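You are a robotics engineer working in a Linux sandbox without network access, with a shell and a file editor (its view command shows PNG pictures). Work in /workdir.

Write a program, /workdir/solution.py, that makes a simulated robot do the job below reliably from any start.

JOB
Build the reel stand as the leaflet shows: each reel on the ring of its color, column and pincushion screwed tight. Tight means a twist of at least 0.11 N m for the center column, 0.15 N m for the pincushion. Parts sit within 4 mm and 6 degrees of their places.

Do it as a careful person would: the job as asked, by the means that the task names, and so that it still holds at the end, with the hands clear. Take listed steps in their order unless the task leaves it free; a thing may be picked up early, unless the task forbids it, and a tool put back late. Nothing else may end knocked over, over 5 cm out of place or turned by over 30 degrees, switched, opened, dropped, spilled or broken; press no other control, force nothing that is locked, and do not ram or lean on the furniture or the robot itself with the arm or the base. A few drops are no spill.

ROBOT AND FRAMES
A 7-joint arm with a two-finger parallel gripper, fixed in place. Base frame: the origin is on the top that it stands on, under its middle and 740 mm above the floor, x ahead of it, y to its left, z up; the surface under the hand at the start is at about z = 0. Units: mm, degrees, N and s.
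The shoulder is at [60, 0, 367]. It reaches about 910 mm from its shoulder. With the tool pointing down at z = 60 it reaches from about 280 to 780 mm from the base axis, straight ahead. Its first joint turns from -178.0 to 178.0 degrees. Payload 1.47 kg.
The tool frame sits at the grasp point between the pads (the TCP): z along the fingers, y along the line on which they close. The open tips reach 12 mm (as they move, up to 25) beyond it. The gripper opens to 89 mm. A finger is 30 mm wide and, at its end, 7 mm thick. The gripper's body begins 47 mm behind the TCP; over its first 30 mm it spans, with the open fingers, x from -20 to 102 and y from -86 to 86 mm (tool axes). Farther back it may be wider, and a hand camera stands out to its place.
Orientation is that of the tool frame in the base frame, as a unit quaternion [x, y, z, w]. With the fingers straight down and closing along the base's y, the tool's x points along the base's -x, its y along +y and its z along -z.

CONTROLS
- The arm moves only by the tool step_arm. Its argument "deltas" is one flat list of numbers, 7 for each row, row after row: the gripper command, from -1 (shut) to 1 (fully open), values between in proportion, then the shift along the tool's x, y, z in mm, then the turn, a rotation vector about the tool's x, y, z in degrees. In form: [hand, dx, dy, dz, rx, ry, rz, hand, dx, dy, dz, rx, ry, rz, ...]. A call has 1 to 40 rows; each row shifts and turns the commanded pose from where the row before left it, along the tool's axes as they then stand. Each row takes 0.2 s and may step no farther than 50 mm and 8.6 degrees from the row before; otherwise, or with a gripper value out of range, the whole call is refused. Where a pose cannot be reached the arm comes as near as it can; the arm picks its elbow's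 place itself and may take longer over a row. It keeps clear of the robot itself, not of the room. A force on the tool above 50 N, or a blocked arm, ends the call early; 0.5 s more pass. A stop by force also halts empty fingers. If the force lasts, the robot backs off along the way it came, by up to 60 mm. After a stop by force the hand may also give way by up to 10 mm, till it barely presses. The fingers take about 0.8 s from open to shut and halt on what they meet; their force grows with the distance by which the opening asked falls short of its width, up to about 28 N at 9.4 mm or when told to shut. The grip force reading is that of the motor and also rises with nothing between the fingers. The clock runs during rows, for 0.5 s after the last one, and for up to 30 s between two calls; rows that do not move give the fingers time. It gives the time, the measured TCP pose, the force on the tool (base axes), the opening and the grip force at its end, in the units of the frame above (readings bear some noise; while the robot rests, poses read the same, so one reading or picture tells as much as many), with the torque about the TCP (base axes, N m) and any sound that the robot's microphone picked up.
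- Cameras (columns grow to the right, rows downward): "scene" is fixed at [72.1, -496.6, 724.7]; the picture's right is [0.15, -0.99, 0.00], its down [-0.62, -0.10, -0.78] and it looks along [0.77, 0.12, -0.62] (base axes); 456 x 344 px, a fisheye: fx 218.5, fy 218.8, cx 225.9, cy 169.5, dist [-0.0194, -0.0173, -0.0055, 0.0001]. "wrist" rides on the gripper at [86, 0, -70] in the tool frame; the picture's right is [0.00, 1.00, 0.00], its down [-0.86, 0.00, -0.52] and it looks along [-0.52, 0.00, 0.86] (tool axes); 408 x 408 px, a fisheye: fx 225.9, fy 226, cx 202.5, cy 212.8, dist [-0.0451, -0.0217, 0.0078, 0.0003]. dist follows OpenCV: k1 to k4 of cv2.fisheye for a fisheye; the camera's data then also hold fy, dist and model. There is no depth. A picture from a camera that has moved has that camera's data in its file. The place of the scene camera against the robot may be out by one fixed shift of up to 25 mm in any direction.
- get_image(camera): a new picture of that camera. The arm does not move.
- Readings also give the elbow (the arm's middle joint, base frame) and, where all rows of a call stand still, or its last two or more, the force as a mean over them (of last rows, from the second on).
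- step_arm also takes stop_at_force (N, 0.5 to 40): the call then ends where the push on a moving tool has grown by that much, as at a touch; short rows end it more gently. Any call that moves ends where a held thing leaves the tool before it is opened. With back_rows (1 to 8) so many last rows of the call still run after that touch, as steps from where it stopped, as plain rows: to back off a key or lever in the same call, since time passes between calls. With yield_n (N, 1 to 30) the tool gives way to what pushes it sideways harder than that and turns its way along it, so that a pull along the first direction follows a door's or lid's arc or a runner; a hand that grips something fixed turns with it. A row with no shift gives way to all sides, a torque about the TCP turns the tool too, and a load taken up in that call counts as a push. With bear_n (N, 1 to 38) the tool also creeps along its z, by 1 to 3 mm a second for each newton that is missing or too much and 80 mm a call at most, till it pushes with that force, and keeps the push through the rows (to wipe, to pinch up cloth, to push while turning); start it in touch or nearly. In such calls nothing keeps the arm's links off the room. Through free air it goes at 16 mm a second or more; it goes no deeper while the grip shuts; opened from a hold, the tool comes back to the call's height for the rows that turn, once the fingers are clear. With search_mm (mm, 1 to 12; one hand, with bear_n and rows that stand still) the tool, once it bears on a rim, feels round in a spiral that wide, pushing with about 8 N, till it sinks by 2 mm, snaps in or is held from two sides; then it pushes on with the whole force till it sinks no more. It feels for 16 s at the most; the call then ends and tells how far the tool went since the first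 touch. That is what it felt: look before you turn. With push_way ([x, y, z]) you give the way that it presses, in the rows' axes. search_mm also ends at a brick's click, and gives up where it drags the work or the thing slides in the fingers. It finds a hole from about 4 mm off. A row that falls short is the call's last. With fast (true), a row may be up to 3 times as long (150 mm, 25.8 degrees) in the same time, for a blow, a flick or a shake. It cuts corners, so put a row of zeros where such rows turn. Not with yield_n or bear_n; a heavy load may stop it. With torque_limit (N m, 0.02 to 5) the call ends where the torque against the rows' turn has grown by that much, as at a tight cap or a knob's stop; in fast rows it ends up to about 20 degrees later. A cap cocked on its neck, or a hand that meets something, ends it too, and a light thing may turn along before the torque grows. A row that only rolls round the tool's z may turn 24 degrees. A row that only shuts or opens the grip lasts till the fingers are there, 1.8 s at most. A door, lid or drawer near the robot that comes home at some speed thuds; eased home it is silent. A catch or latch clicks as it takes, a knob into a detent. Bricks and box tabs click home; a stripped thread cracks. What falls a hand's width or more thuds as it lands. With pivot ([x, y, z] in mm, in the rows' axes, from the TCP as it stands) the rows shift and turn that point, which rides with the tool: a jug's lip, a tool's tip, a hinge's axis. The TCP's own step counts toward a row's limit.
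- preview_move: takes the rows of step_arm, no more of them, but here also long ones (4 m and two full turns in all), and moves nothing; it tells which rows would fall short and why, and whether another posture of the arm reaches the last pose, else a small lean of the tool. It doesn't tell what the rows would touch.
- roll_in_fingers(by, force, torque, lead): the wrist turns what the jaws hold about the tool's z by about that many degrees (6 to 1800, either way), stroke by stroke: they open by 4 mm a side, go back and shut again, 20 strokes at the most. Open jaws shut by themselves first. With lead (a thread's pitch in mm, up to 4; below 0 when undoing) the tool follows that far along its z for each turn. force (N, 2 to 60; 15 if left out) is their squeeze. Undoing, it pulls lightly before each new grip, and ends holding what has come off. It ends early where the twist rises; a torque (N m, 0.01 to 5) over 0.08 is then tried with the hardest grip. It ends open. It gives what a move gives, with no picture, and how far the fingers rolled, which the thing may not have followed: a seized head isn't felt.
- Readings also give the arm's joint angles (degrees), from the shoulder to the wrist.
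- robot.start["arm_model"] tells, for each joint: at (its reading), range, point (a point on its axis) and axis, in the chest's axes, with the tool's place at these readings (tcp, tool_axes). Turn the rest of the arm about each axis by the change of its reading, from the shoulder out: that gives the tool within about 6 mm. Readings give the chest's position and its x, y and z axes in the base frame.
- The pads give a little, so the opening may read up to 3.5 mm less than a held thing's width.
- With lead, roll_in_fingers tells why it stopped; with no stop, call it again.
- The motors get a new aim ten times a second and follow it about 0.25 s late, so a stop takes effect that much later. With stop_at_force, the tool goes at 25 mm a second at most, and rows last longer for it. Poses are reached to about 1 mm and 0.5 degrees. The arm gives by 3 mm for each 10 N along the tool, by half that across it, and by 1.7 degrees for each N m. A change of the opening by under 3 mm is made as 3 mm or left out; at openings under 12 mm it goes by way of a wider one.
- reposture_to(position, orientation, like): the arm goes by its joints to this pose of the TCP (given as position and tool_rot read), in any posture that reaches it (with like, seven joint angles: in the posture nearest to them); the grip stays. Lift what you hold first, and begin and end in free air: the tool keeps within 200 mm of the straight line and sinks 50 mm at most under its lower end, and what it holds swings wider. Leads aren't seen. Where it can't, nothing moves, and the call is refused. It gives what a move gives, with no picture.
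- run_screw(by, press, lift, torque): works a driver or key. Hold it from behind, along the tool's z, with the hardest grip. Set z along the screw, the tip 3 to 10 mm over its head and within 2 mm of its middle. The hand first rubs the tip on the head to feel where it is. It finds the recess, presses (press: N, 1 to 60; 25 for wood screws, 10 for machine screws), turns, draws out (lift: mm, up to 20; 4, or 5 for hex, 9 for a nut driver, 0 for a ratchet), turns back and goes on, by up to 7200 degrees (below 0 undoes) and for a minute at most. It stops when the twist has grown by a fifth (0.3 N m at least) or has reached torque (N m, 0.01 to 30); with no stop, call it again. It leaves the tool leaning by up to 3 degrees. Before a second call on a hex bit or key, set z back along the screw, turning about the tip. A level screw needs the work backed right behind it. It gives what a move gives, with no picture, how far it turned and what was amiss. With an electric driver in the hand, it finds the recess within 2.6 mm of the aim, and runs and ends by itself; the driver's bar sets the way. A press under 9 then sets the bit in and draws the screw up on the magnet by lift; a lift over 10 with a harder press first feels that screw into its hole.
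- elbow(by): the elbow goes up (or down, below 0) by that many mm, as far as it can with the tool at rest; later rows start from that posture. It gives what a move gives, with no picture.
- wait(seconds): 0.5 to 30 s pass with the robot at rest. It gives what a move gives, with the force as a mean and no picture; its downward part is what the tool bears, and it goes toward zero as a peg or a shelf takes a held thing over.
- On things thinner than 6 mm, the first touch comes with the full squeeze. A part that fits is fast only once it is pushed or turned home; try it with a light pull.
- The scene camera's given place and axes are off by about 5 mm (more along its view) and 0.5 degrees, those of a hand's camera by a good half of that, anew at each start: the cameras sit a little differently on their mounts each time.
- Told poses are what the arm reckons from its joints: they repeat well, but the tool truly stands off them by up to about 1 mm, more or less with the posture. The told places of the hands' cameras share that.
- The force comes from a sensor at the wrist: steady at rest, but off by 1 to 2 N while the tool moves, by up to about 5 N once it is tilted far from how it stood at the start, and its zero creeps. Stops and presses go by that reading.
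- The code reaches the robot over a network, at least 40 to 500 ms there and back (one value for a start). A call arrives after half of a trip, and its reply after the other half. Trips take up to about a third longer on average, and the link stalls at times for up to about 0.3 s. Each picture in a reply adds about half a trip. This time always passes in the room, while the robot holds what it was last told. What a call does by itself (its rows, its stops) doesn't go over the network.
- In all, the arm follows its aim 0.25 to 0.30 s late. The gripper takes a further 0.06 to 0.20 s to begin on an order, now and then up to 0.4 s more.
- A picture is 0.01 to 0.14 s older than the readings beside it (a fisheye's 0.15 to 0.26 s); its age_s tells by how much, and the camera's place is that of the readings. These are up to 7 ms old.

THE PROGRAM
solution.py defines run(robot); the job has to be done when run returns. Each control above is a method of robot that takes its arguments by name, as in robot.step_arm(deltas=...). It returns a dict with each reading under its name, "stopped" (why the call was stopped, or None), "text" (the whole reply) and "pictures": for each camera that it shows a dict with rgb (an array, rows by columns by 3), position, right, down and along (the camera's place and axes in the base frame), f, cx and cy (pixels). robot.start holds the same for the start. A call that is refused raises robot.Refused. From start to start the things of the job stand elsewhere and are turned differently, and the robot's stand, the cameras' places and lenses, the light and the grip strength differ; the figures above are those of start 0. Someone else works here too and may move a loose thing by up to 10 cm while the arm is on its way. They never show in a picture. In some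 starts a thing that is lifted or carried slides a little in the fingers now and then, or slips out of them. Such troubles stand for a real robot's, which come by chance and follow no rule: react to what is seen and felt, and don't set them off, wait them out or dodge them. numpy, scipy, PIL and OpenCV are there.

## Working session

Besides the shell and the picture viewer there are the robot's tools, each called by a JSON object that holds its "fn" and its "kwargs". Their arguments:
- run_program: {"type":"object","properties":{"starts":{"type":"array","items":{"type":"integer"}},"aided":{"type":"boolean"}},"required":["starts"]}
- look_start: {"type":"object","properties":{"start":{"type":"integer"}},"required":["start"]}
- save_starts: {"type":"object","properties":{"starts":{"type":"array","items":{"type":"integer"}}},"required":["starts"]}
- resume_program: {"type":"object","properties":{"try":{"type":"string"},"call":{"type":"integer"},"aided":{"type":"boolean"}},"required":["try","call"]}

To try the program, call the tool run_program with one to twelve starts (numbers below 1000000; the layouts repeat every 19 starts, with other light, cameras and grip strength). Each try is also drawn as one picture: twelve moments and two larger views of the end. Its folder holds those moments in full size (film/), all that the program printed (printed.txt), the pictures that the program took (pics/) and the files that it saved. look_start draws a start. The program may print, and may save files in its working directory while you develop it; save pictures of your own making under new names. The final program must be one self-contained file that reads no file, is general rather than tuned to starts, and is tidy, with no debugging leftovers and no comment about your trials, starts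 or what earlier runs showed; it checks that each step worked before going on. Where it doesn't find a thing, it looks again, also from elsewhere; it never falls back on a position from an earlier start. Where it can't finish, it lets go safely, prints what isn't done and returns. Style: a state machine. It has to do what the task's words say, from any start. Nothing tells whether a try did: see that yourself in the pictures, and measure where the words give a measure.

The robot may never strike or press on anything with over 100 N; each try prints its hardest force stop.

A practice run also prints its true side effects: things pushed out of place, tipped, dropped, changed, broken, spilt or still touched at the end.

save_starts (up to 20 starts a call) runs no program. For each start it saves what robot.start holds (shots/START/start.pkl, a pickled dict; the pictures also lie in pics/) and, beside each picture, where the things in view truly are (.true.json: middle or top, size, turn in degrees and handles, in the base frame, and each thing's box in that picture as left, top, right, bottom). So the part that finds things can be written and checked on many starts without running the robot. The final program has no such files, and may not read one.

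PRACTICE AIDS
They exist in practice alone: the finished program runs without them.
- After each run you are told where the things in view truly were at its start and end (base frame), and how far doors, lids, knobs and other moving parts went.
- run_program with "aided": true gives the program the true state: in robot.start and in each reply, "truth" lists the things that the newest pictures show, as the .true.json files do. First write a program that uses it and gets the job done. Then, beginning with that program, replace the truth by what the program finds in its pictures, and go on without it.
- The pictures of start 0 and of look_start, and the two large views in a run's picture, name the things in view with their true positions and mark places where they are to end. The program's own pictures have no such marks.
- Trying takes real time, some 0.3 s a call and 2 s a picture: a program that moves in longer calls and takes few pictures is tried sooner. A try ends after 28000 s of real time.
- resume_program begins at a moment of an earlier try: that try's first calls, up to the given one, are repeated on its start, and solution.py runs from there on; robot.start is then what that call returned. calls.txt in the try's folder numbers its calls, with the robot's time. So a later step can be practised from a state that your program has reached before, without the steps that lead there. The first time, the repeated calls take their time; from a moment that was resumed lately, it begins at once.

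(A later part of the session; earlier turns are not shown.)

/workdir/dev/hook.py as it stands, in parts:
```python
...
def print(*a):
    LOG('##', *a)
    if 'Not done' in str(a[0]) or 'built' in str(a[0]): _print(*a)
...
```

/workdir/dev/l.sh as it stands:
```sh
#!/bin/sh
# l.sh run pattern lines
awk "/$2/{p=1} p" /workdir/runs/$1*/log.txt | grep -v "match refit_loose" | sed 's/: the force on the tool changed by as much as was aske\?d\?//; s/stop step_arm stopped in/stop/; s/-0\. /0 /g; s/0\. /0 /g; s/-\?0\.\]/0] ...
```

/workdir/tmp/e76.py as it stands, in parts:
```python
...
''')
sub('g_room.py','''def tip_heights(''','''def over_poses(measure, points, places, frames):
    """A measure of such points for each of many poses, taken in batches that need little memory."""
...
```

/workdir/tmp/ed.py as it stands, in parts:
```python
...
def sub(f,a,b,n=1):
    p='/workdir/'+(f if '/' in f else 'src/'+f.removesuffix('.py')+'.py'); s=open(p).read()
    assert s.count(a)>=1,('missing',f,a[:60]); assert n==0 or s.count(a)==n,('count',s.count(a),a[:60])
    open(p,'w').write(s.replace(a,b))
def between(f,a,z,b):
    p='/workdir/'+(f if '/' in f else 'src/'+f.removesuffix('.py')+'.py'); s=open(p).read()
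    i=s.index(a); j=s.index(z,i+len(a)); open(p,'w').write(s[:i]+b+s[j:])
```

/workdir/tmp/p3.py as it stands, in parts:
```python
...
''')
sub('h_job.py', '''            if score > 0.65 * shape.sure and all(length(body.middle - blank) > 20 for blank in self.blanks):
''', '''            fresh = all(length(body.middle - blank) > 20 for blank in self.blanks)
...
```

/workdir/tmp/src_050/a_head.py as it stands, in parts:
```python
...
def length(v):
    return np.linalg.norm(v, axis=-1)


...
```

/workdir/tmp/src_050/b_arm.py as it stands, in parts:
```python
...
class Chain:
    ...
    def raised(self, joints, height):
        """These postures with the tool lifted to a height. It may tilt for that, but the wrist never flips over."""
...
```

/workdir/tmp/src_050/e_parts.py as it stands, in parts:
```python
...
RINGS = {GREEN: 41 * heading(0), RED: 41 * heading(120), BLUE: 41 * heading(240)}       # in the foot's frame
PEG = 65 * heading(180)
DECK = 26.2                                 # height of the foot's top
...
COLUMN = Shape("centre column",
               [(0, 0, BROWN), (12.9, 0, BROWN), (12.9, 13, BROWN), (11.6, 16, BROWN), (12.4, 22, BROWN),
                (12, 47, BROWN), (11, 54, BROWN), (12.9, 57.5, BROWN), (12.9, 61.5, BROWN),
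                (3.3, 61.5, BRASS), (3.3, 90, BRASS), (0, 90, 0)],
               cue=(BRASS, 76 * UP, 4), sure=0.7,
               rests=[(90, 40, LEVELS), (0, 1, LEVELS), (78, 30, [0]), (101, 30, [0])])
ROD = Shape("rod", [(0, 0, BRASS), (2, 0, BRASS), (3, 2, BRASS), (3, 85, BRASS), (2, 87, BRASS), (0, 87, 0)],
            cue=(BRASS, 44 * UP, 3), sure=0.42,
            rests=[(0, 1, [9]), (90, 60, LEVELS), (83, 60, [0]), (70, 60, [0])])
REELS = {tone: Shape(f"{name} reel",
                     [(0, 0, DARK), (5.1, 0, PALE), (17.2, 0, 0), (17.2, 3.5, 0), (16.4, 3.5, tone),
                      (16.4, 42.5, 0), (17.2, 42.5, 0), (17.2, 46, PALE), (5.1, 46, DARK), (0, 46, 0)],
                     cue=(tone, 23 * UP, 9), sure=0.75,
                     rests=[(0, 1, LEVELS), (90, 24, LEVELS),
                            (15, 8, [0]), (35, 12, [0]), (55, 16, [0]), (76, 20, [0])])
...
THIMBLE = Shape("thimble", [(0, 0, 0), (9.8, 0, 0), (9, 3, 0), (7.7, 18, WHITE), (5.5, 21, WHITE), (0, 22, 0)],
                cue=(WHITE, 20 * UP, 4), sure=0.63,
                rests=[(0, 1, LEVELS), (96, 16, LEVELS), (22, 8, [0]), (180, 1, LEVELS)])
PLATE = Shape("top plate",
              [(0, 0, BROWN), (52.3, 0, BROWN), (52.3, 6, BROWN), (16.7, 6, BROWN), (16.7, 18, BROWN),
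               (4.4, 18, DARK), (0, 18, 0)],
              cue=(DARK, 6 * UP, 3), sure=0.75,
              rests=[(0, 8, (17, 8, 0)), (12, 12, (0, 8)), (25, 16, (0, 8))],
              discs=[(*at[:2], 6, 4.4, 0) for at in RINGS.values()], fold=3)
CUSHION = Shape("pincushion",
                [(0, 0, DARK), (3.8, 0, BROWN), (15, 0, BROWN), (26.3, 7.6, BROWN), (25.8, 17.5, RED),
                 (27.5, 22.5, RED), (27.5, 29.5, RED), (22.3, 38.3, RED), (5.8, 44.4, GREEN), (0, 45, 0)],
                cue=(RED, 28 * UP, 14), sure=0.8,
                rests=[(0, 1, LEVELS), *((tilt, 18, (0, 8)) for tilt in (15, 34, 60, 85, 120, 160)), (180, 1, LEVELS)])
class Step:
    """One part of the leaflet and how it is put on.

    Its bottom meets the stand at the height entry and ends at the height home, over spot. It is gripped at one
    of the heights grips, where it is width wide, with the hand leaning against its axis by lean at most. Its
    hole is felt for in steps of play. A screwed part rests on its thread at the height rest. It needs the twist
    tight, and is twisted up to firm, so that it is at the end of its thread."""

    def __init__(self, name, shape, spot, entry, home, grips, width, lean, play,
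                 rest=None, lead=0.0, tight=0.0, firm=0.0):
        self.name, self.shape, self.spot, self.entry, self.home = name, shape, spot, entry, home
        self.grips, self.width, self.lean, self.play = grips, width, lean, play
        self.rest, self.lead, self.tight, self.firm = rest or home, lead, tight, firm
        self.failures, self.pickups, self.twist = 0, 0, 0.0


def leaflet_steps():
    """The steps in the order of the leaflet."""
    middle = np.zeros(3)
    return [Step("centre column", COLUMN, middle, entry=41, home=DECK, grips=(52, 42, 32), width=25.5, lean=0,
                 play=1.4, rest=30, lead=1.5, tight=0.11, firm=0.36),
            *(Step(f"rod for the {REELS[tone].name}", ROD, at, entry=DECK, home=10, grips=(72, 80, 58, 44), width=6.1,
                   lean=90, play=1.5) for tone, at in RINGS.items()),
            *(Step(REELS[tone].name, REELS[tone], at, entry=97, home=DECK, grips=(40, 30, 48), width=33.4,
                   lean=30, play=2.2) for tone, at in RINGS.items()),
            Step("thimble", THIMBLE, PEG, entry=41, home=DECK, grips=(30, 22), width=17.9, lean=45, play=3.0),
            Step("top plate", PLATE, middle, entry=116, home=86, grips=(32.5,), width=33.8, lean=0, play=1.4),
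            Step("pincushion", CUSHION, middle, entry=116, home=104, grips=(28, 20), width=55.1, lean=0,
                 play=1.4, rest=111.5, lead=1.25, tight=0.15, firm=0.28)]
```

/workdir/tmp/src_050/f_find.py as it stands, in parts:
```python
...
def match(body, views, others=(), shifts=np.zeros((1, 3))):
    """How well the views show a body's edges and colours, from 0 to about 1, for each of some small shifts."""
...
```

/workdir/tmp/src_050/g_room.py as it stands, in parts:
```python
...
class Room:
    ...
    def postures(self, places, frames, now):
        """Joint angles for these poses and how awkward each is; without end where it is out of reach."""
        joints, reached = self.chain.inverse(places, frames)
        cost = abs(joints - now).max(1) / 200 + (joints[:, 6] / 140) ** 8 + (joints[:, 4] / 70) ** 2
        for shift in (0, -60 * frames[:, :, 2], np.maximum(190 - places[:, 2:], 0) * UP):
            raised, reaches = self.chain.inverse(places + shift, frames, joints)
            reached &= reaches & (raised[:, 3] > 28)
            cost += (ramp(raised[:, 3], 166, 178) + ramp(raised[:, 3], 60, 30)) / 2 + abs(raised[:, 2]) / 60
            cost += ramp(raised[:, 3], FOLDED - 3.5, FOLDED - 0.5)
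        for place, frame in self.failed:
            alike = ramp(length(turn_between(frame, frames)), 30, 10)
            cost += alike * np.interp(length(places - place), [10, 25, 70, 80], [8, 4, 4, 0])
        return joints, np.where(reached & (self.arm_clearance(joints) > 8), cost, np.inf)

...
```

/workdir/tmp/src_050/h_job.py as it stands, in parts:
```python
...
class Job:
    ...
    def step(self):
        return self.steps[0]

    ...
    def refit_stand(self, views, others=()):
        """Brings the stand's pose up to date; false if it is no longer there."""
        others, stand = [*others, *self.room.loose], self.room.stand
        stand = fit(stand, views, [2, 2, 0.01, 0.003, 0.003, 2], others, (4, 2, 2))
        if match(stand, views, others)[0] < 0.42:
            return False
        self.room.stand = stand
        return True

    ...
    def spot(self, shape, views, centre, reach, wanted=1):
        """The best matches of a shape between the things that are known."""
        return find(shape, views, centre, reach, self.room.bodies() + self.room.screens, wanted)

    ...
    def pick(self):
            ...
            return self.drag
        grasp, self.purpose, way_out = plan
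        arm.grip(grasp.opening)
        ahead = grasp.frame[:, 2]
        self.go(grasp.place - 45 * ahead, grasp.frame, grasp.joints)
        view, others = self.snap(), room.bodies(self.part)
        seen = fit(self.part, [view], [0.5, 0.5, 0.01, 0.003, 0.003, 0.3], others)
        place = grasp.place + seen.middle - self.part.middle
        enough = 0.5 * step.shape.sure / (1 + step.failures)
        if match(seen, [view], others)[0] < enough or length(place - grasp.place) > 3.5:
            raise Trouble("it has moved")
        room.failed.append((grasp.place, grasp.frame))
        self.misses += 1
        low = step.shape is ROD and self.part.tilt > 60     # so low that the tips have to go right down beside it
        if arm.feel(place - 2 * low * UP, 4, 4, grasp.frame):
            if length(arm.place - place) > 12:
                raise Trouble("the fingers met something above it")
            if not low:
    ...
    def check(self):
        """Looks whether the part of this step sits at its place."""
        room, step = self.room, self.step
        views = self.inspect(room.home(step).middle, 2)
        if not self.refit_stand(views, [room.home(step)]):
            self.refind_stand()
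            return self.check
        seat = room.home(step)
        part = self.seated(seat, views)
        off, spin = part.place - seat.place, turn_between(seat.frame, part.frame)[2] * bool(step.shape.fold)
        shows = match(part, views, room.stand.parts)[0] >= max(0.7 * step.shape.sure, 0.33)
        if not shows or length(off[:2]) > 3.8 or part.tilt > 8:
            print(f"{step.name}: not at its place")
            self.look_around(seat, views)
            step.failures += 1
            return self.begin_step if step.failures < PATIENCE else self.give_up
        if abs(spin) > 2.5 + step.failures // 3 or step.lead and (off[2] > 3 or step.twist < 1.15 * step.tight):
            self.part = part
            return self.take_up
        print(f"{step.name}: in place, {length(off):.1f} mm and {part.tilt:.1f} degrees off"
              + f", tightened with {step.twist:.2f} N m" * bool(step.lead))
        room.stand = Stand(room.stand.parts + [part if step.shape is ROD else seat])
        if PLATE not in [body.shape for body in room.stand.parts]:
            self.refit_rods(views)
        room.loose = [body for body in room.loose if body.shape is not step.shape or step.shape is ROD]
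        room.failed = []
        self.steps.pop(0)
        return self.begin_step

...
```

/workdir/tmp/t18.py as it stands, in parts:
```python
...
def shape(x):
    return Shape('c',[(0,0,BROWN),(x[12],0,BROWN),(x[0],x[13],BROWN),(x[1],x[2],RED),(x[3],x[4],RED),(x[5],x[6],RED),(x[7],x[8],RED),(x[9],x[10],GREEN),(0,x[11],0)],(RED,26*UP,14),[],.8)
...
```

```bash
cd /workdir; grep -n "^##" runs/049_start110*/log.txt | cut -c1-100 | head -20; dev/l.sh 049_start110 "begin_step green reel" 50 | cut -c1-170
```

```text
27:## SLID [ 3 -1 -1] left 4
39:## BADFIT [ 2 -2  0]
57:## BADFIT [-2 -1 -1]
70:## centre column: in place, 2.0 mm and 0.5 degrees off, tightened with 0.32 N m
94:## rod for the green reel: in place, 0.1 mm and 0.3 degrees off
115:## GAUGE [ 0.  -0.  -0.7]
127:## rod for the red reel: in place, 0.1 mm and 2.8 degrees off
144:## BADFIT [ 2  0 -2]
150:## rod for the blue reel: in place, 0.1 mm and 0.1 degrees off
162:## SLID [ 1  0 -2] left 3
164:## SLID [ 0  2 -3] left 3
176:## SLID [ 1 -2 -2] left 2
178:## SLID [ 1 -1 -1] left 2
190:## green reel: no clear way for the arm
193:## green reel: no clear way for the arm
198:## green reel: the arm finds no way there
201:## SLID [ 2 -1  1] left 2
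203:## BADFIT [ 6  1 -6]
225:## green reel: in place, 1.9 mm and 0.5 degrees off
234:## red reel: it has moved
[408 803s] begin_step green reel
[408 803s] locate green reel
 stand [ 1.4 -1.1] -0.00 m 0.90 True T[ 0.2 -1.6 -0.4] tilt 0/0
 find green reel [(0.78, [345, 379, 15], 90)]
[419 826s] pick green reel
 part [345. 378.6 15.3] T[0 -1.4 -1.7] tilt 90/90
 match pick green reel 0.87
 stop row 12 [340.1 396.6 33.2] [-0.8 -0.3 0.2] [0.06, -0.11, 0.01] 48.70
 held [-13.8 0 25.4] 74.90 w 34.90 purpose 2 [ 60 34. -2. 114. -15. 42. -37.]
[432 860s] set_down green reel
## SLID [ 1 0 -2] left 3
 inhand [ 0 0 0] [ 0 0 0] m 0.72 T[ 0.5 -1.6 -1.9] tilt 90/90
## SLID [ 0 2 -3] left 3
 inhand [ 0 0 0] [0 0 0] m 0.85 T[ 2.3 -0.6 -2.5] tilt 90/90
 stop row 21 [ 26.6 603.9 35.8] [-1. -0.4 0.4] [0.07, -0.14, -0.04] 34.90
 letgo [ 52.9 637.7 14.7] [ 102. 48. -8. 103. -15. 19. -121.]
[446 885s] locate green reel
 find green reel [(0.83, [37, 618, 15], 90)]
[458 904s] pick green reel
 part [ 37.4 617.8 15.4] T[ 0.4 -1.2 -1.6] tilt 90/90
 match pick green reel 0.88
 held [7. 0 8.7] 89.70 w 34.90 purpose 2 [90 49. 2. 90 -3. 40 42.]
[470 931s] set_down green reel
## SLID [ 1 -2 -2] left 2
 inhand [ 0 0 0] [0 0 0] m 0.82 T[ 0.9 -1.6 -1.6] tilt 90/90
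## SLID [ 1 -1 -1] left 2
 inhand [0 0 0] [ 0 0 0] m 0.83 T[ 1.5 -1.2 -1.4] tilt 90/90
 stop row 20 [-19.8 513.3 23.8] [-0.9 -0.1 0.3] [0.05, -0.15, -0.02] 34.90
 letgo [-24.4 542.9 15.2] [ 97. 41. 2. 115. -2. 24. 1.]
[484 952s] locate green reel
 find green reel [(0.79, [-21, 520, 16], 90)]
[497 970s] pick green reel
 part [-21.1 520.2 16. ] T[ 1.9 -0.8 -1. ] tilt 90/90
 REFUSED reposture_to it found no way there; nothing moved
 match pick green reel 0.83
 held [-11.3 0 25.4] 29.90 w 34.40 purpose 0 [ 15. 104. 61. 142. -3. -49. -72.]
[510 1001s] insert green reel
## green reel: no clear way for the arm
[510 1001s] recover green reel
[512 1005s] insert green reel
## green reel: no clear way for the arm
[512 1005s] recover green reel
[514 1011s] set_down green reel
 inhand [0 0 0] [0 0 0] m 0.87 T[ 0 -0.6 -0.5] tilt 90/90
 REFUSED reposture_to it found no way there; nothing moved
## green reel: the arm finds no way there
[519 1026s] recover green reel
[520 1027s] set_down green reel
## SLID [ 2 -1 1] left 2
 inhand [0 0 0] [ 0 0 0] m 0.90 T[ 1.5 -0.7 -1.8] tilt 109/70
```

```bash
cd /workdir; cat dev/calls.py; python3 dev/calls.py 049_start110 494 535 | cut -c1-170; dev/l.sh 049_start110 "520 1027s" 22 | cut -c1-150
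```

```text
import sys,pickle,glob,numpy as np
run,a,b=sys.argv[1],int(sys.argv[2]),int(sys.argv[3]); every=int(sys.argv[4]) if len(sys.argv)>4 else 1
start,rec=pickle.load(open(glob.glob(f'/workdir/runs/{run}*/rec.pkl')[0],'rb')); n=0
for name,r in rec:
    if isinstance(r,str):
        if a<=n<=b: print('refused',name)
        continue
    n+=1
    if a<=n<=b and 'position' in r and (n%every==0 or name!='step_arm' or r['stopped']): print(n,name[:4],*np.round(r['position'],1),'|',*np.round(r['joint angles']).astype(int),'|',r['width'],*np.round(r['contact_force']).astype(int),(r['stopped'] or '')[8:50])
494 repo -19.0 514.7 126.7 | 95 27 4 117 -4 36 1 | 88.8 -1 0 0 
495 repo 6.0 520.3 126.6 | 89 27 5 117 10 36 85 | 88.8 -1 0 0 
496 step 6.2 520.5 126.8 | 89 27 5 117 10 36 85 | 88.8 -1 0 0 
498 step 6.2 520.5 126.7 | 89 27 5 117 10 36 85 | 48.7 -1 0 0 
499 step 6.2 520.5 126.8 | 89 27 5 117 10 36 85 | 48.7 -1 0 0 
500 repo 6.5 520.8 225.5 | 87 16 6 114 9 49 86 | 48.7 -1 -1 -1 
501 repo 45.0 479.9 224.6 | 73 2 19 138 -8 24 31 | 48.7 -1 0 0 
502 repo 10.9 464.2 224.1 | 39 53 41 157 -27 -78 -22 | 48.7 -1 -1 0 
refused reposture_to
503 step 10.7 468.2 104.9 | 23 77 48 151 -22 -55 -35 | 48.7 0 -1 0 
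504 step 9.6 469.0 54.3 | 5 106 54 147 -7 -47 -75 | 48.7 -1 -1 0 
505 step 9.5 468.9 54.5 | 6 106 54 147 -7 -47 -75 | 48.7 -1 -1 0 
507 step -9.0 505.9 35.2 | 11 113 59 138 -3 -46 -81 | 48.7 -1 -1 0 
508 step -8.8 505.8 35.4 | 11 113 59 138 -3 -46 -81 | 34.4 0 0 0 
509 step -8.9 505.8 35.4 | 11 113 59 138 -3 -46 -81 | 34.4 0 -1 0 
510 step -9.6 506.2 70.4 | 15 104 61 142 -3 -49 -72 | 34.4 0 -1 0 
511 step -8.8 506.1 70.2 | 15 104 61 142 -3 -49 -72 | 34.4 -1 -1 0 
512 step -9.6 505.8 100.7 | 16 100 64 145 1 -51 -70 | 34.4 -1 -1 0 
513 step -9.3 505.9 100.6 | 16 100 64 145 1 -51 -70 | 34.4 -1 -1 0 
514 step -9.4 506.0 130.2 | 16 96 68 148 6 -52 -68 | 34.4 0 -1 0 
515 step -9.2 506.0 129.9 | 16 96 68 148 6 -52 -68 | 34.4 -1 -1 0 
517 repo -73.8 516.3 276.9 | 51 64 66 146 6 -87 -65 | 34.0 -1 -1 0 
refused reposture_to
518 step 89.3 291.7 324.7 | -4 -24 70 124 -155 -67 87 | 34.4 -1 0 0 
519 step -74.5 516.1 276.5 | 65 46 49 146 9 -84 -42 | 34.0 -1 -1 0 
520 step -74.5 516.2 276.6 | 65 46 49 146 9 -84 -42 | 34.0 -1 -1 0 
521 step -74.5 516.2 276.6 | 65 46 49 146 9 -84 -42 | 34.0 -1 -1 0 
523 repo -112.1 509.3 179.0 | 77 32 33 146 6 -47 -47 | 34.0 -1 0 0 
524 repo -74.1 463.1 179.6 | 90 9 16 147 1 0 -51 | 34.0 -1 0 0 
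525 repo -11.8 383.4 179.5 | 86 0 15 145 0 36 -58 | 34.0 -1 0 0 
526 repo -12.4 383.3 138.9 | 97 7 4 146 -1 28 -58 | 34.0 -1 0 0 
527 step -12.2 383.8 89.4 | 97 16 4 145 -3 19 -56 | 34.0 -1 0 0 
528 step -12.2 383.6 89.4 | 97 16 4 145 -3 19 -56 | 34.0 -1 0 0 
530 step -18.1 386.4 86.0 | 100 17 1 143 -7 22 -50 | 33.6 -1 0 0 
531 step -18.9 386.6 54.7 | 101 23 0 142 -9 16 -49 | 33.6 -1 0 0 in row 23: the force on the tool changed b
532 step -19.0 386.6 54.7 | 101 23 0 142 -9 16 -49 | 33.6 -1 0 0 
533 step -19.0 386.5 54.6 | 101 23 0 142 -9 16 -49 | 42.8 -1 0 0 
534 step -19.0 386.6 54.6 | 101 23 0 142 -9 16 -49 | 42.8 -1 0 0 
535 step -21.8 387.0 104.7 | 99 14 3 143 -7 25 -50 | 42.8 -1 -1 -1 
[520 1027s] set_down green reel
## SLID [ 2 -1 1] left 2
 inhand [0 0 0] [ 0 0 0] m 0.90 T[ 1.5 -0.7 -1.8] tilt 109/70
## BADFIT [ 6 1 -6]
 inhand [-6.7 0 8.3] [0 3.1 0 ] m 0.90 T[ 5.7 -2.8 -6.3] tilt 33/150
 stop row 23 [-18.9 386.6 54.7] [-0.9 -0.5 0.2] [0.06, -0.14, -0.01] 33.60
 letgo [-11.5 383.5 2. ] [101. 23. 0 142. -9. 16. -49.]
[535 1054s] locate green reel
 find green reel [(0.93, [-22, 389, 23], 0)]
[547 1069s] pick green reel
 part [-21.7 388.6 23. ] T[ 0.3 -0.4 0 ] tilt 0/180
 match pick green reel 0.89
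 held [-0.4 0 17.1] 0.20 w 34.90 purpose 0 [ 99. 19. 2. 144. -3. 17. 93.]
[559 1092s] insert green reel
 inhand [0 0 0] [0 0 0] m 0.91 T[ 0 -1. 0.9] tilt 0/180
 stand [-0.9 -0.3] 0.30 m 0.95 True T[-0.7 -1.8 -0.4] tilt 0/0
 inhand [ 0 0 0] [ 0 0 0] m 0.91 T[ 0.2 -0.9 -0.1] tilt 0/180
 stand [0.2 0.2] 0.10 m 0.95 True T[-0.5 -1.6 -0.4] tilt 0/0
 stop row 12 [321.1 279. 66.4] [-0.6 -0.4 0.4] [0.06, -0.13, -0.01] 34.90
 lower: mouth [-0.1 0.1] above 0.10
 inhand [0 0 1.5] [0 0 0] m 0.73 T[-0.4 -0.9 -1.2] tilt 0/179
 letgo [320.7 279.2 24.8] [ 59. 20 -10 146. 14. 14. 45.]
```

```bash
cd /workdir; python3 - <<'EOF'
import glob,re,numpy as np
J=[]
for f in sorted(glob.glob('runs/0[34]*/log.txt')):
    for l in open(f):
        if l.startswith('  held') or l.startswith('  letgo'):
            v=re.findall(r'\[([^\]]*)\]',l)[-1].replace('-',' -').split()
            if len(v)==7: J.append((f[5:17],l[2:6],[int(float(x)) for x in v]))
A=np.array([j[2] for j in J]); print(len(A)); print(np.percentile(A,[0,.5,2,50,98,99.5,100],axis=0).round().astype(int))
for j in J:
    if abs(j[2][2])>22 or j[2][1]>75 or j[2][5]<-25: print(j)
EOF
grep -c REFUSED runs/0[34]*/log.txt | grep -v ":0"
```

```text
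1644
[[-139  -64 -106   41 -106  -77 -167]
 [ -98  -16  -43   51  -70  -76 -144]
 [ -90   -6  -32   63  -48  -54 -121]
 [  -5   23    0  139    0   22   -1]
 [  89   63   19  174   30   80  116]
 [ 102   71   26  176   61   88  145]
 [ 110  104   93  177   88  102  155]]
('030_start21/', 'held', [90, 68, -35, 143, 7, -74, 30])
('030_start21/', 'letg', [-26, -23, 24, 176, 20, 27, 104])
('031_start59/', 'held', [41, 47, 3, 133, 2, -46, -3])
('031_start59/', 'letg', [90, 18, -62, 172, -66, 14, -11])
('031_start61/', 'letg', [3, 25, -42, 143, 45, 24, 109])
('031_start61/', 'held', [0, 49, 2, 131, 1, -45, -2])
('031_start61/', 'letg', [-1, 9, -43, 146, 13, 28, 67])
('031_start62/', 'held', [38, 47, 3, 133, 1, -46, -3])
('031_start62/', 'letg', [19, 9, -25, 166, 34, 7, 104])
('031_start62/', 'held', [66, 63, -18, 143, 22, -76, 5])
('031_start62/', 'letg', [-36, -13, 25, 167, 13, 25, 14])
('031_start63/', 'held', [-3, 46, 1, 141, 0, -51, 0])
('031_start63/', 'letg', [-8, 13, -32, 138, 14, 31, 49])
('031_start64/', 'held', [-97, 39, 21, 164, -19, -48, -33])
('031_start64/', 'held', [12, 28, 1, 163, 2, -42, -54])
('031_start65/', 'held', [-8, 45, 1, 147, 1, -57, -1])
('031_start65/', 'letg', [-10, 25, -28, 137, 29, 24, 57])
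('031_start65/', 'held', [-2, 50, 2, 125, 0, -40, -2])
('031_start65/', 'letg', [-2, 15, -38, 138, 17, 31, 84])
('032_start66/', 'held', [-110, 35, 17, 159, -23, -43, -41])
('032_start66/', 'letg', [-8, 22, -32, 144, 34, 21, 63])
('032_start66/', 'held', [-2, 47, 2, 137, 0, -49, -2])
('032_start66/', 'held', [15, 61, -13, 142, 20, -77, -3])
('032_start66/', 'letg', [-4, 9, -41, 146, 12, 28, 58])
('032_start67/', 'held', [-7, 47, 1, 133, 1, -46, -1])
('032_start67/', 'letg', [-11, 25, -27, 137, 28, 24, 42])
('032_start67/', 'held', [-14, 46, 2, 148, 0, -60, -1])
('032_start67/', 'letg', [-11, 14, -29, 138, 13, 31, 52])
('032_start68/', 'held', [2, 47, 2, 136, 0, -48, -1])
('032_start68/', 'held', [61, 57, -22, 114, 25, -29, -11])
('032_start68/', 'letg', [-27, -9, 37, 163, 14, 25, 54])
('032_start69/', 'held', [-1, 47, 2, 134, 1, -46, -2])
('032_start69/', 'letg', [-4, 19, -40, 150, 38, 20, 92])
('032_start69/', 'held', [23, 62, -13, 140, 20, -77, -2])
('032_start69/', 'letg', [-25, 2, -27, 153, 2, 25, 79])
('032_start70/', 'held', [-48, 32, -9, 163, 14, -48, 31])
('032_start70/', 'letg', [-15, 24, -23, 137, 25, 23, 39])
('032_start70/', 'held', [59, 63, -50, 130, 10, -10, 71])
('032_start71/', 'held', [42, 45, 3, 150, 1, -60, -2])
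('032_start71/', 'held', [57, 50, 12, 126, -15, -39, -25])
('032_start71/', 'letg', [33, -11, 23, 166, 11, 25, 5])
('034_start72/', 'letg', [99, 50, -1, 139, 8, -53, -25])
('034_start72/', 'held', [59, 48, 20, 142, -21, -45, -24])
('034_start72/', 'held', [104, 53, -2, 123, 25, -49, 39])
('034_start72/', 'letg', [28, 2, 24, 152, -2, 26, 82])
('034_start73/', 'held', [44, 46, 2, 138, 2, -49, -2])
('034_start73/', 'letg', [41, 45, 93, 145, -56, 81, 103])
('034_start74/', 'letg', [28, 13, -24, 155, 23, 14, 79])
('034_start75/', 'held', [-5, 45, 1, 144, 1, -55, 0])
('034_start75/', 'letg', [-2, 28, -35, 136, 37, 26, 78])
('034_start75/', 'letg', [-6, 14, -34, 138, 15, 31, 63])
('034_start76/', 'held', [-44, 53, -8, 116, 17, -33, 18])
('034_start76/', 'letg', [-22, 36, -39, 124, 42, 33, 90])
('034_start76/', 'letg', [-19, 27, -44, 126, 30, 38, 82])
('034_start77/', 'held', [37, 45, 2, 145, 1, -55, -1])
('034_start77/', 'letg', [-2, 30, 1, 163, -17, -43, -8])
('036_start78/', 'held', [41, 47, 3, 133, 2, -45, -3])
('036_start78/', 'letg', [106, -64, -102, 175, -106, 93, -11])
('036_start79/', 'held', [0, 45, 2, 148, 1, -58, -2])
('036_start79/', 'letg', [36, 9, -25, 162, 21, 11, 84])
('036_start79/', 'held', [108, 79, -38, 153, 23, -71, 41])
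('036_start79/', 'letg', [-28, -9, 37, 163, 14, 25, 78])
('036_start80/', 'letg', [-6, 22, -34, 144, 35, 21, 73])
('036_start80/', 'held', [9, 60, -3, 126, 9, -66, -7])
('036_start80/', 'letg', [-16, 8, -29, 146, 8, 28, 71])
('036_start81/', 'held', [38, 47, 3, 133, 1, -45, -3])
('036_start81/', 'letg', [30, 7, -38, 167, 25, 9, 74])
('036_start81/', 'held', [48, 46, -6, 149, 14, -60, -3])
('036_start82/', 'held', [-4, 46, 1, 141, 0, -51, -1])
('036_start82/', 'letg', [0, 28, -37, 136, 39, 26, 100])
('036_start82/', 'letg', [-11, 14, -29, 138, 14, 30, 54])
('036_start83/', 'held', [-96, 38, 20, 164, -19, -48, -32])
('036_start83/', 'held', [10, 28, 2, 163, 1, -41, -54])
('036_start84/', 'held', [-8, 45, 1, 147, 0, -57, -1])
('036_start84/', 'held', [-2, 50, 2, 125, 0, -41, -2])
('036_start84/', 'letg', [-6, 15, -34, 138, 16, 31, 87])
('036_start85/', 'letg', [-114, 38, 18, 161, -24, -46, -45])
('036_start85/', 'letg', [-139, 60, 49, 146, -12, -23, -83])
('036_start85/', 'held', [-124, 54, 35, 148, -25, -40, -71])
('036_start85/', 'held', [-7, 47, 1, 134, 0, -47, 0])
('036_start85/', 'letg', [-14, 17, -28, 145, 23, 21, 52])
('036_start85/', 'held', [18, 62, -14, 142, 21, -77, 0])
('036_start85/', 'letg', [-3, 10, -42, 146, 14, 28, 62])
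('041_start79/', 'letg', [8, 41, -3, 145, 6, -36, 4])
('042_start100', 'held', [38, 47, 2, 133, 1, -45, -2])
('042_start100', 'held', [66, 63, -18, 143, 23, -77, 5])
('042_start87/', 'held', [3, 47, 1, 137, 1, -48, -1])
('042_start87/', 'held', [-34, 50, 23, 139, -22, -45, 1])
('042_start90/', 'held', [30, 46, 9, 149, -10, -59, -13])
('042_start90/', 'held', [57, 50, 12, 126, -15, -39, -24])
('042_start90/', 'letg', [23, -12, 34, 166, 16, 25, 72])
('042_start91/', 'held', [89, 45, 4, 148, 1, -58, -3])
('042_start91/', 'held', [104, 54, -2, 123, 24, -49, 39])
('042_start91/', 'letg', [25, 2, 26, 152, -1, 26, -1])
('042_start94/', 'letg', [-6, 26, -31, 136, 34, 25, 65])
('042_start94/', 'letg', [-2, 15, -38, 138, 18, 31, 105])
('042_start95/', 'held', [-44, 53, -9, 116, 16, -33, 19])
('042_start95/', 'letg', [-28, 33, -33, 126, 35, 31, 56])
('042_start95/', 'letg', [-34, 22, -28, 127, 18, 35, 8])
('042_start96/', 'held', [36, 45, 3, 145, 0, -55, -2])
('042_start96/', 'letg', [6, 30, 1, 164, -2, -45, -2])
('042_start97/', 'held', [40, 47, 3, 133, 2, -45, -3])
('048_start101', 'held', [-4, 46, 2, 141, 1, -52, -2])
('048_start101', 'letg', [-2, 27, -35, 136, 37, 26, 89])
('048_start101', 'letg', [-46, 31, -1, 162, -8, -43, -2])
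('048_start101', 'letg', [-11, 14, -29, 138, 13, 30, 55])
('048_start102', 'held', [-96, 38, 20, 164, -19, -48, -32])
('048_start102', 'held', [9, 25, -1, 162, -10, -33, -40])
('048_start103', 'held', [-9, 46, 2, 146, 1, -58, -1])
('048_start103', 'letg', [-2, 27, -35, 136, 38, 26, 87])
('048_start103', 'held', [-2, 48, 2, 129, 1, -43, -2])
('048_start103', 'letg', [-16, 14, -24, 138, 11, 30, 31])
('048_start104', 'held', [-110, 36, 18, 159, -22, -43, -42])
('048_start104', 'letg', [-9, 21, -32, 144, 32, 21, 57])
('048_start104', 'held', [19, 62, -15, 142, 21, -76, 0])
('048_start104', 'letg', [3, 9, -48, 146, 14, 29, 86])
('048_start105', 'held', [-12, 45, 1, 146, 0, -56, 0])
('048_start105', 'letg', [-14, 24, -24, 137, 25, 22, 36])
('048_start105', 'held', [17, 62, -15, 142, 21, -77, 1])
('048_start105', 'held', [-11, 61, 1, 118, 1, -59, -1])
('048_start105', 'held', [13, 62, -15, 142, 20, -76, 0])
('048_start105', 'letg', [-11, 14, -29, 138, 13, 30, 52])
('048_start106', 'held', [2, 47, 2, 136, 1, -49, -2])
('048_start106', 'held', [48, 61, -1, 118, 9, -59, -11])
('048_start107', 'held', [-54, 48, -1, 132, 1, -44, 0])
('048_start107', 'letg', [-18, 16, -28, 151, 26, 17, 38])
('048_start107', 'held', [24, 62, -14, 141, 20, -76, -1])
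('048_start107', 'letg', [-27, 2, -24, 152, 2, 26, 0])
('048_start108', 'held', [-49, 32, -8, 163, 15, -47, 31])
('048_start108', 'letg', [-4, 27, -33, 136, 36, 25, 77])
('048_start108', 'held', [63, 79, -47, 132, 30, -33, 84])
('048_start108', 'letg', [-8, 14, -32, 138, 14, 30, 70])
('048_start88/', 'held', [-60, 47, 1, 134, 0, -46, 0])
('048_start88/', 'letg', [-18, 16, -28, 151, 28, 17, 37])
('048_start88/', 'held', [-4, 46, 2, 147, 1, -59, -2])
('048_start88/', 'letg', [-27, 2, -24, 152, 2, 26, -6])
('048_start90/', 'held', [42, 46, 3, 150, 1, -60, -2])
('048_start90/', 'letg', [27, 6, 23, 165, -12, 10, -1])
('048_start90/', 'held', [56, 50, 12, 126, -15, -38, -25])
('048_start90/', 'letg', [32, -12, 25, 166, 12, 26, 10])
('049_start109', 'held', [42, 45, 3, 150, 1, -60, -3])
('049_start109', 'held', [57, 50, 12, 126, -14, -39, -25])
('049_start109', 'letg', [20, -12, 38, 165, 18, 26, 82])
('049_start110', 'letg', [99, 51, -2, 139, 8, -54, -25])
('049_start110', 'held', [59, 47, 21, 142, -20, -44, -24])
('049_start110', 'held', [15, 104, 61, 142, -3, -49, -72])
('049_start110', 'letg', [26, 1, 26, 152, -1, 27, 3])
('049_start111', 'held', [42, 47, 3, 137, 1, -50, -2])
('049_start111', 'letg', [63, 83, 12, 41, 27, 102, -152])
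('049_start111', 'held', [55, 51, 24, 100, 53, 35, -113])
('049_start111', 'letg', [25, 3, 26, 152, -3, 26, -6])
('049_start113', 'held', [-12, 46, 1, 139, 0, -49, -2])
('049_start113', 'letg', [-14, 24, -24, 137, 26, 23, 36])
('049_start113', 'letg', [-2, 15, -37, 138, 18, 31, 100])
('049_start114', 'held', [-44, 53, -8, 116, 16, -33, 19])
('049_start114', 'letg', [-38, 30, -23, 126, 25, 28, 16])
('049_start114', 'letg', [-34, 21, -28, 127, 17, 35, 8])
('049_start115', 'held', [36, 45, 3, 145, 2, -55, -2])
('049_start115', 'letg', [-5, 30, 4, 164, -14, -43, -11])
('049_start116', 'held', [41, 47, 3, 133, 2, -46, -3])
('049_start116', 'letg', [110, -58, -106, 173, -105, 85, -7])
('049_start117', 'held', [0, 45, 2, 147, 0, -58, -2])
('049_start118', 'letg', [-7, 23, -34, 143, 36, 22, 71])
('049_start118', 'held', [-25, 62, 12, 121, -19, -61, 11])
('049_start118', 'letg', [-2, 10, -43, 145, 13, 28, 71])
('049_start125', 'held', [-5, 47, 2, 133, 2, -45, -2])
('049_start125', 'letg', [-5, 47, 2, 133, 2, -45, -2])
('049_start125', 'held', [-5, 48, 2, 132, 1, -45, -2])
('049_start125', 'held', [-32, 50, 22, 140, -22, -46, 2])
('049_start125', 'letg', [-31, 50, 21, 140, -22, -47, 3])
('049_start125', 'held', [-31, 50, 22, 139, -21, -46, 3])
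runs/031_start61/log.txt:2
runs/034_start72/log.txt:1
runs/034_start73/log.txt:14
runs/035_start73/log.txt:1
runs/036_start85/log.txt:1
runs/042_start88/log.txt:13
runs/042_start91/log.txt:2
runs/042_start94/log.txt:1
runs/048_start101/log.txt:1
runs/048_start104/log.txt:1
runs/048_start105/log.txt:2
runs/049_start110/log.txt:2
runs/049_start118/log.txt:1
```

```bash
cd /workdir; grep -n -B14 "letgo.*-106" runs/049_start116*/log.txt | cut -c1-150 | grep -v inhand; grep -n "REFUSED" runs/042_start88*/log.txt | cut -c1-90 | sort -k3 | uniq -c -f2 | head
```

```text
239-   match refit_loose top plate 0.90
240-   find thimble [(0.7, [70, -396, 11], 0)]
241-[712 1289s] pick thimble
242-  part [  70.4 -396.1   11. ] T[-0.6 -0.1  0. ] tilt 0/0
243-   match pick thimble 0.71
244-  held [ 9.5  0.  16.8] 30.10 w 19.40 purpose 0 [-89.  36.  -1. 114.   4.  60.   3.]
245-[724 1312s] insert thimble
247-  stand [-0.1 -0.2] 0.50 m 0.72 True T[-0.4 -0.3 -0.4] tilt 0/0
249-  stand [-0. -0.] -0.20 m 0.70 True T[-0.5 -0.4 -0.4] tilt 0/0
250-   stop step_arm stopped in row 15: the force on the tool changed by as much as was ask [242.1  11.6  56.4] [0.6 1.3 1.2] [-0.09, 0.07, -0.06] 19.
251-  lower: mouth [0. 0.] above -0.10
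253:  letgo [242.5  10.9  24.8] [ 110.  -58. -106.  173. -105.   85.   -7.]
     13 19:   REFUSED reposture_to it found no way there; nothing moved
```

```bash
cd /workdir; python3 dev/calls.py 049_start116 724 756 | cut -c1-120; python3 dev/calls.py 042_start88 50 75 | cut -c1-100 | head -30
```

```text
724 step 70.0 -395.7 65.4 | -89 36 -1 114 4 60 3 | 19.4 0 0 0 
725 repo 70.0 -394.7 146.1 | -88 25 -2 114 4 70 2 | 19.4 0 0 0 
726 repo 135.2 -349.2 174.1 | -52 15 -16 126 -14 68 -2 | 19.4 0 0 1 
727 repo 183.6 -288.1 244.5 | -17 -5 -30 139 -31 75 -6 | 19.4 0 0 1 
728 repo 221.2 -223.5 246.7 | 23 -27 -48 151 -49 83 -9 | 19.4 0 0 0 
729 repo 259.4 -129.7 196.1 | 54 -44 -58 165 -65 86 -16 | 19.4 1 0 1 
730 repo 244.2 13.8 145.0 | 94 -72 -73 176 -82 102 -19 | 19.4 1 1 1 
731 repo 244.0 13.2 135.0 | 93 -65 -74 177 -83 95 -18 | 19.4 1 1 1 
732 step 242.8 12.3 111.3 | 97 -61 -83 176 -89 90 -15 | 19.4 1 1 1 
733 step 242.7 12.3 111.3 | 96 -61 -83 176 -89 90 -15 | 19.4 1 1 1 
735 step 242.3 11.5 83.7 | 102 -58 -94 175 -98 87 -11 | 19.4 1 1 1 
736 step 242.2 11.7 83.7 | 102 -58 -94 175 -98 87 -11 | 19.4 1 1 1 
738 step 242.2 11.7 83.8 | 102 -58 -94 175 -98 87 -11 | 19.4 1 1 0 
739 step 242.1 11.6 56.4 | 110 -58 -106 173 -105 85 -7 | 19.4 1 1 1 in row 15: the force on the tool changed b
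740 step 242.1 11.6 56.4 | 110 -58 -106 173 -105 85 -7 | 19.4 0 1 1 
742 step 242.1 11.6 56.4 | 110 -58 -106 173 -105 85 -7 | 19.4 0 1 1 
743 step 242.2 11.9 56.5 | 111 -58 -106 172 -105 86 -6 | 27.4 1 1 0 
744 step 242.2 12.0 56.5 | 111 -58 -106 172 -105 86 -6 | 27.4 1 1 1 
745 step 233.7 36.0 99.7 | 109 -60 -88 174 -89 90 -7 | 27.4 1 1 0 
746 step 233.7 36.7 155.1 | 100 -67 -68 175 -74 98 -14 | 27.4 1 1 0 
747 step 233.7 36.6 154.9 | 100 -67 -69 175 -74 98 -14 | 88.6 1 1 0 
748 step 233.7 36.6 154.9 | 100 -67 -69 175 -74 98 -14 | 88.6 1 1 0 
749 repo 252.4 18.7 188.3 | 57 -39 -30 171 -44 69 -20 | 88.6 1 1 1 
750 repo 261.8 44.9 129.7 | 19 -13 4 168 -17 42 -24 | 88.6 0 0 0 
751 step 261.7 44.8 129.8 | 19 -13 3 168 -17 42 -24 | 88.6 1 0 0 
753 repo 285.7 -4.5 174.0 | -4 -27 1 170 4 46 14 | 88.6 0 0 0 
754 step 286.7 -3.8 173.9 | -4 -27 2 169 4 46 14 | 88.6 0 1 1 
756 repo 245.4 -163.6 152.8 | -44 -18 0 167 6 38 21 | 88.6 0 0 1 
51 repo 360.6 149.5 336.2 | 26 -45 0 160 0 43 0 | 88.8 0 0 0 
52 step 360.6 149.7 336.0 | 26 -45 0 160 0 43 0 | 88.8 0 0 0 
54 repo 403.4 -21.3 339.1 | -3 -43 0 158 0 43 0 | 88.8 0 0 0 
55 step 403.5 -20.9 339.1 | -3 -43 0 158 0 43 0 | 88.8 0 0 0 
57 repo 390.7 -219.2 344.5 | -33 -29 -1 148 0 41 0 | 88.8 0 0 0 
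58 step 390.7 -219.2 344.4 | -33 -29 -1 148 0 41 0 | 88.8 0 0 0 
60 repo 236.7 -355.3 344.1 | -63 -29 -1 148 0 41 0 | 88.8 0 0 0 
61 step 236.8 -355.3 344.1 | -63 -29 -1 148 0 41 0 | 88.8 0 0 0 
63 repo 38.8 -335.2 336.8 | -92 -45 -2 160 -2 43 1 | 88.8 0 0 0 
64 step 38.9 -335.1 336.4 | -92 -45 -2 160 -2 43 1 | 88.8 0 0 0 
66 repo -125.8 -280.3 336.3 | -121 -45 -2 160 -2 43 2 | 88.8 0 0 0 
67 step -125.3 -280.4 336.2 | -121 -45 -2 160 -2 43 2 | 88.8 0 0 0 
69 step -125.4 -280.5 336.2 | -121 -45 -2 160 -2 43 2 | 88.8 0 0 0 
71 repo -125.4 -280.5 336.2 | -121 -45 -2 160 -2 43 2 | 88.8 0 0 0 
72 step -125.4 -280.5 336.2 | -121 -45 -2 160 -2 43 2 | 88.8 0 0 0 
74 repo 40.5 -335.4 335.9 | -92 -45 -1 160 -1 43 1 | 88.8 0 0 0 
75 step 40.1 -335.5 336.1 | -92 -45 -1 160 -1 43 1 | 88.8 0 0 0 
```

```bash
cd /workdir; grep -E "^\[.*(pick|set_down)|  held|letgo" runs/049_start116*/log.txt | cut -c1-130 | awk '/pick/{n=$4 $5} {print}' | grep -B2 -A2 "purpose [12]" | head -50
```

```text
[65 80s] pick centre column
  held [ 7.4  0.  18. ] 90.10 w 25.60 purpose 2 [-61.  16.   2. 161.   4.  -7. -99.]
[78 130s] set_down centre column
  letgo [502.4 415.2  13. ] [ 50.  46.  -5. 104. -12.  32.  14.]
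[107 187s] pick centre column
  held [-6.9  0.  16.7] 44.90 w 25.90 purpose 1 [ 41.  47.   3. 133.   2. -46.  -3.]
[120 215s] set_down centre column
  letgo [310.4 285.    1. ] [48. 50.  2. 95. -3. 80. -0.]
--
  letgo [300.4   5.3  26.1] [ -1.   7.   4. 165. -47.  20. -22.]
[545 991s] pick blue reel
  held [-0.6  0.  17. ] 0.30 w 34.90 purpose 1 [  19.   38.    3.  109.   -3.   33. -100.]
[557 1014s] set_down blue reel
  letgo [450.3 323.6   0.3] [ 38.  38.   2. 118.  -4.  24. -81.]
--
  letgo [249.9 -44.4  29.7] [-16.  -1.   4. 171.  -6.  25.  -3.]
[632 1144s] pick thimble
  held [ 9.6  0.  17. ] 30.00 w 19.10 purpose 1 [-85.   7.  -4. 162.   8.  41.   2.]
[645 1182s] set_down thimble
  letgo [  70.2 -395.1    1.7] [-92.  40.  -0. 114.   9.  55.   8.]
[674 1225s] pick thimble
  held [ 0.4  0.  15.5] 0.10 w 19.10 purpose 1 [-89.  22.   0. 144.   1.  14.  82.]
[686 1252s] set_down thimble
  letgo [  69.9 -395.8    2.6] [-89.  29.   0. 142.  -0.   9.  71.]
--
  letgo [288.8 -34.8  87.1] [-14. -16.   8. 177.   6.  20.  86.]
[812 1441s] pick pincushion
  held [2.3 0.  5. ] 29.70 w 54.70 purpose 1 [-41.   7.   1. 160. -22.  42. -10.]
[824 1464s] set_down pincushion
  letgo [   9.7 -435.1   -0.1] [-87.  45.  -5. 105. -10.  58. -17.]
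```

```bash
cd /workdir/tmp; python3 - <<'EOF'
from ed import *
sub('g_room.py','reached &= reaches & (raised[:, 3] > 28)','reached &= reaches & (raised[:, 3] > 28) & (raised[:, 1] < 90)')
between('e_parts.py','''    Its bottom meets''','''

def leaflet_steps''','''    Its bottom meets the stand at the height entry and ends at the height home, over spot. It is gripped at one
    of the heights grips, where it is width wide, with the hand leaning against its axis by lean at most. Its
    hole is felt for in steps of play. A match above seen tells that it is there. A screwed part rests on its
    thread at the height rest. It needs the twist tight, and is twisted up to firm, to the end of its thread."""

    def __init__(self, name, shape, spot, entry, home, grips, width, lean, play, seen,
                 rest=None, lead=0.0, tight=0.0, firm=0.0):
        self.name, self.shape, self.spot, self.entry, self.home = name, shape, spot, entry, home
        self.grips, self.width, self.lean, self.play, self.seen = grips, width, lean, play, seen
        self.rest, self.lead, self.tight, self.firm = rest or home, lead, tight, firm
        self.failures, self.pickups, self.twist = 0, 0, 0.0
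''')
between('e_parts.py','''    return [Step("centre column"''','''tight=0.15''','''    return [Step("centre column", COLUMN, middle, entry=41, home=DECK, grips=(52, 42, 32), width=25.5, lean=0,
                 play=1.4, seen=0.5, rest=30, lead=1.5, tight=0.11, firm=0.36),
            *(Step(f"rod for the {REELS[tone].name}", ROD, at, entry=DECK, home=10, grips=(72, 80, 58, 44), width=6.1,
                   lean=90, play=1.5, seen=0.33) for tone, at in RINGS.items()),
            *(Step(REELS[tone].name, REELS[tone], at, entry=97, home=DECK, grips=(40, 30, 48), width=33.4,
                   lean=30, play=2.2, seen=0.6) for tone, at in RINGS.items()),
            Step("thimble", THIMBLE, PEG, entry=41, home=DECK, grips=(30, 22), width=17.9, lean=45,
                 play=3.0, seen=0.31),
            Step("top plate", PLATE, middle, entry=116, home=86, grips=(32.5,), width=33.8, lean=0,
                 play=1.4, seen=0.48),
            Step("pincushion", CUSHION, middle, entry=116, home=104, grips=(28, 20), width=55.1, lean=0,
                 play=1.4, seen=0.55, rest=111.5, lead=1.25, ''')
sub('h_job.py','''        enough = 0.5 * step.shape.sure / (1 + step.failures)
''','''        enough = step.seen / (1.5 + step.failures)
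''')
sub('h_job.py','''        shows = match(part, views, room.stand.parts)[0] >= max(0.7 * step.shape.sure, 0.33)
        if not shows or length(off[:2]) > 3.8 or part.tilt > 8:
''','''        if match(part, views, room.stand.parts)[0] < step.seen or length(off[:2]) > 3.8 or part.tilt > 8:
''')
sub('h_job.py','''        if match(stand, views, others)[0] < 0.42:''','''        if match(stand, views, others)[0] < (0.42 if len(views) > 1 else 0.3):''')
EOF
cd ..; tail -22 src/e_parts.py; grep -E "^##|^\[.*(pick|drag|recover)" runs/049_start125*/log.txt | cut -c1-100 | head -70
```

```text
        self.grips, self.width, self.lean, self.play, self.seen = grips, width, lean, play, seen
        self.rest, self.lead, self.tight, self.firm = rest or home, lead, tight, firm
        self.failures, self.pickups, self.twist = 0, 0, 0.0


def leaflet_steps():
    """The steps in the order of the leaflet."""
    middle = np.zeros(3)
    return [Step("centre column", COLUMN, middle, entry=41, home=DECK, grips=(52, 42, 32), width=25.5, lean=0,
                 play=1.4, seen=0.5, rest=30, lead=1.5, tight=0.11, firm=0.36),
            *(Step(f"rod for the {REELS[tone].name}", ROD, at, entry=DECK, home=10, grips=(72, 80, 58, 44), width=6.1,
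                   lean=90, play=1.5, seen=0.33) for tone, at in RINGS.items()),
            *(Step(REELS[tone].name, REELS[tone], at, entry=97, home=DECK, grips=(40, 30, 48), width=33.4,
                   lean=30, play=2.2, seen=0.6) for tone, at in RINGS.items()),
            Step("thimble", THIMBLE, PEG, entry=41, home=DECK, grips=(30, 22), width=17.9, lean=45,
                 play=3.0, seen=0.31),
            Step("top plate", PLATE, middle, entry=116, home=86, grips=(32.5,), width=33.8, lean=0,
                 play=1.4, seen=0.48),
            Step("pincushion", CUSHION, middle, entry=116, home=104, grips=(28, 20), width=55.1, lean=0,
                 play=1.4, seen=0.55, rest=111.5, lead=1.25, tight=0.15, firm=0.28)]


[58 84s] pick centre column
[100 168s] pick centre column
## centre column: it slipped out of the fingers
[115 194s] recover centre column
[142 249s] pick centre column
[185 325s] pick centre column
## centre column: in place, 1.0 mm and 0.1 degrees off, tightened with 0.37 N m
[330 594s] pick rod for the green reel
## rod for the green reel: in place, 0.0 mm and 3.2 degrees off
[381 698s] pick rod for the red reel
## rod for the red reel: the arm was stopped (the held thing left the tool; the commanded pose is no
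[397 742s] recover rod for the red reel
[409 764s] pick rod for the red reel
## GAUGE [ 0.  -0.   4.6]
## SLID [ 0  0 -5] left 5
## SLID [ 0  0 -5] left 5
## SLID [ 1  0 -5] left 6
## SLID [ 3 -1 -5] left 5
## SLID [ 3  0 -3] left 4
## SLID [ 2  0 -4] left 3
## GAUGE [ 0.  -0.   3.6]
## SLID [ 2  0 -5] left 4
## SLID [ 3  0 -5] left 6
## SLID [ 3  1 -5] left 4
## SLID [ 3  0 -3] left 4
## SLID [ 3 -1 -3] left 4
## SLID [ 3  0 -3] left 4
## rod for the red reel: in place, 0.2 mm and 0.2 degrees off
[525 980s] pick rod for the blue reel
## rod for the blue reel: in place, 0.1 mm and 0.3 degrees off
[576 1075s] pick green reel
[615 1147s] pick green reel
## green reel: the arm was stopped (the held thing left the tool; the commanded pose is now the meas
[632 1187s] recover green reel
[658 1228s] pick green reel
[697 1307s] pick green reel
[740 1381s] pick green reel
## green reel: in place, 1.0 mm and 1.6 degrees off
[791 1471s] pick red reel
## red reel: in place, 1.3 mm and 0.2 degrees off
[840 1559s] pick blue reel
## blue reel: in place, 1.5 mm and 1.2 degrees off
[891 1649s] pick thimble
## thimble: in place, 1.2 mm and 0.1 degrees off
[945 1738s] pick top plate
[984 1805s] pick top plate
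## top plate: in place, 0.9 mm and 0.4 degrees off
[1030 1880s] pick pincushion
[1069 1947s] pick pincushion
## pincushion: in place, 0.5 mm and 0.2 degrees off, tightened with 0.43 N m
## The reel stand is built.
```

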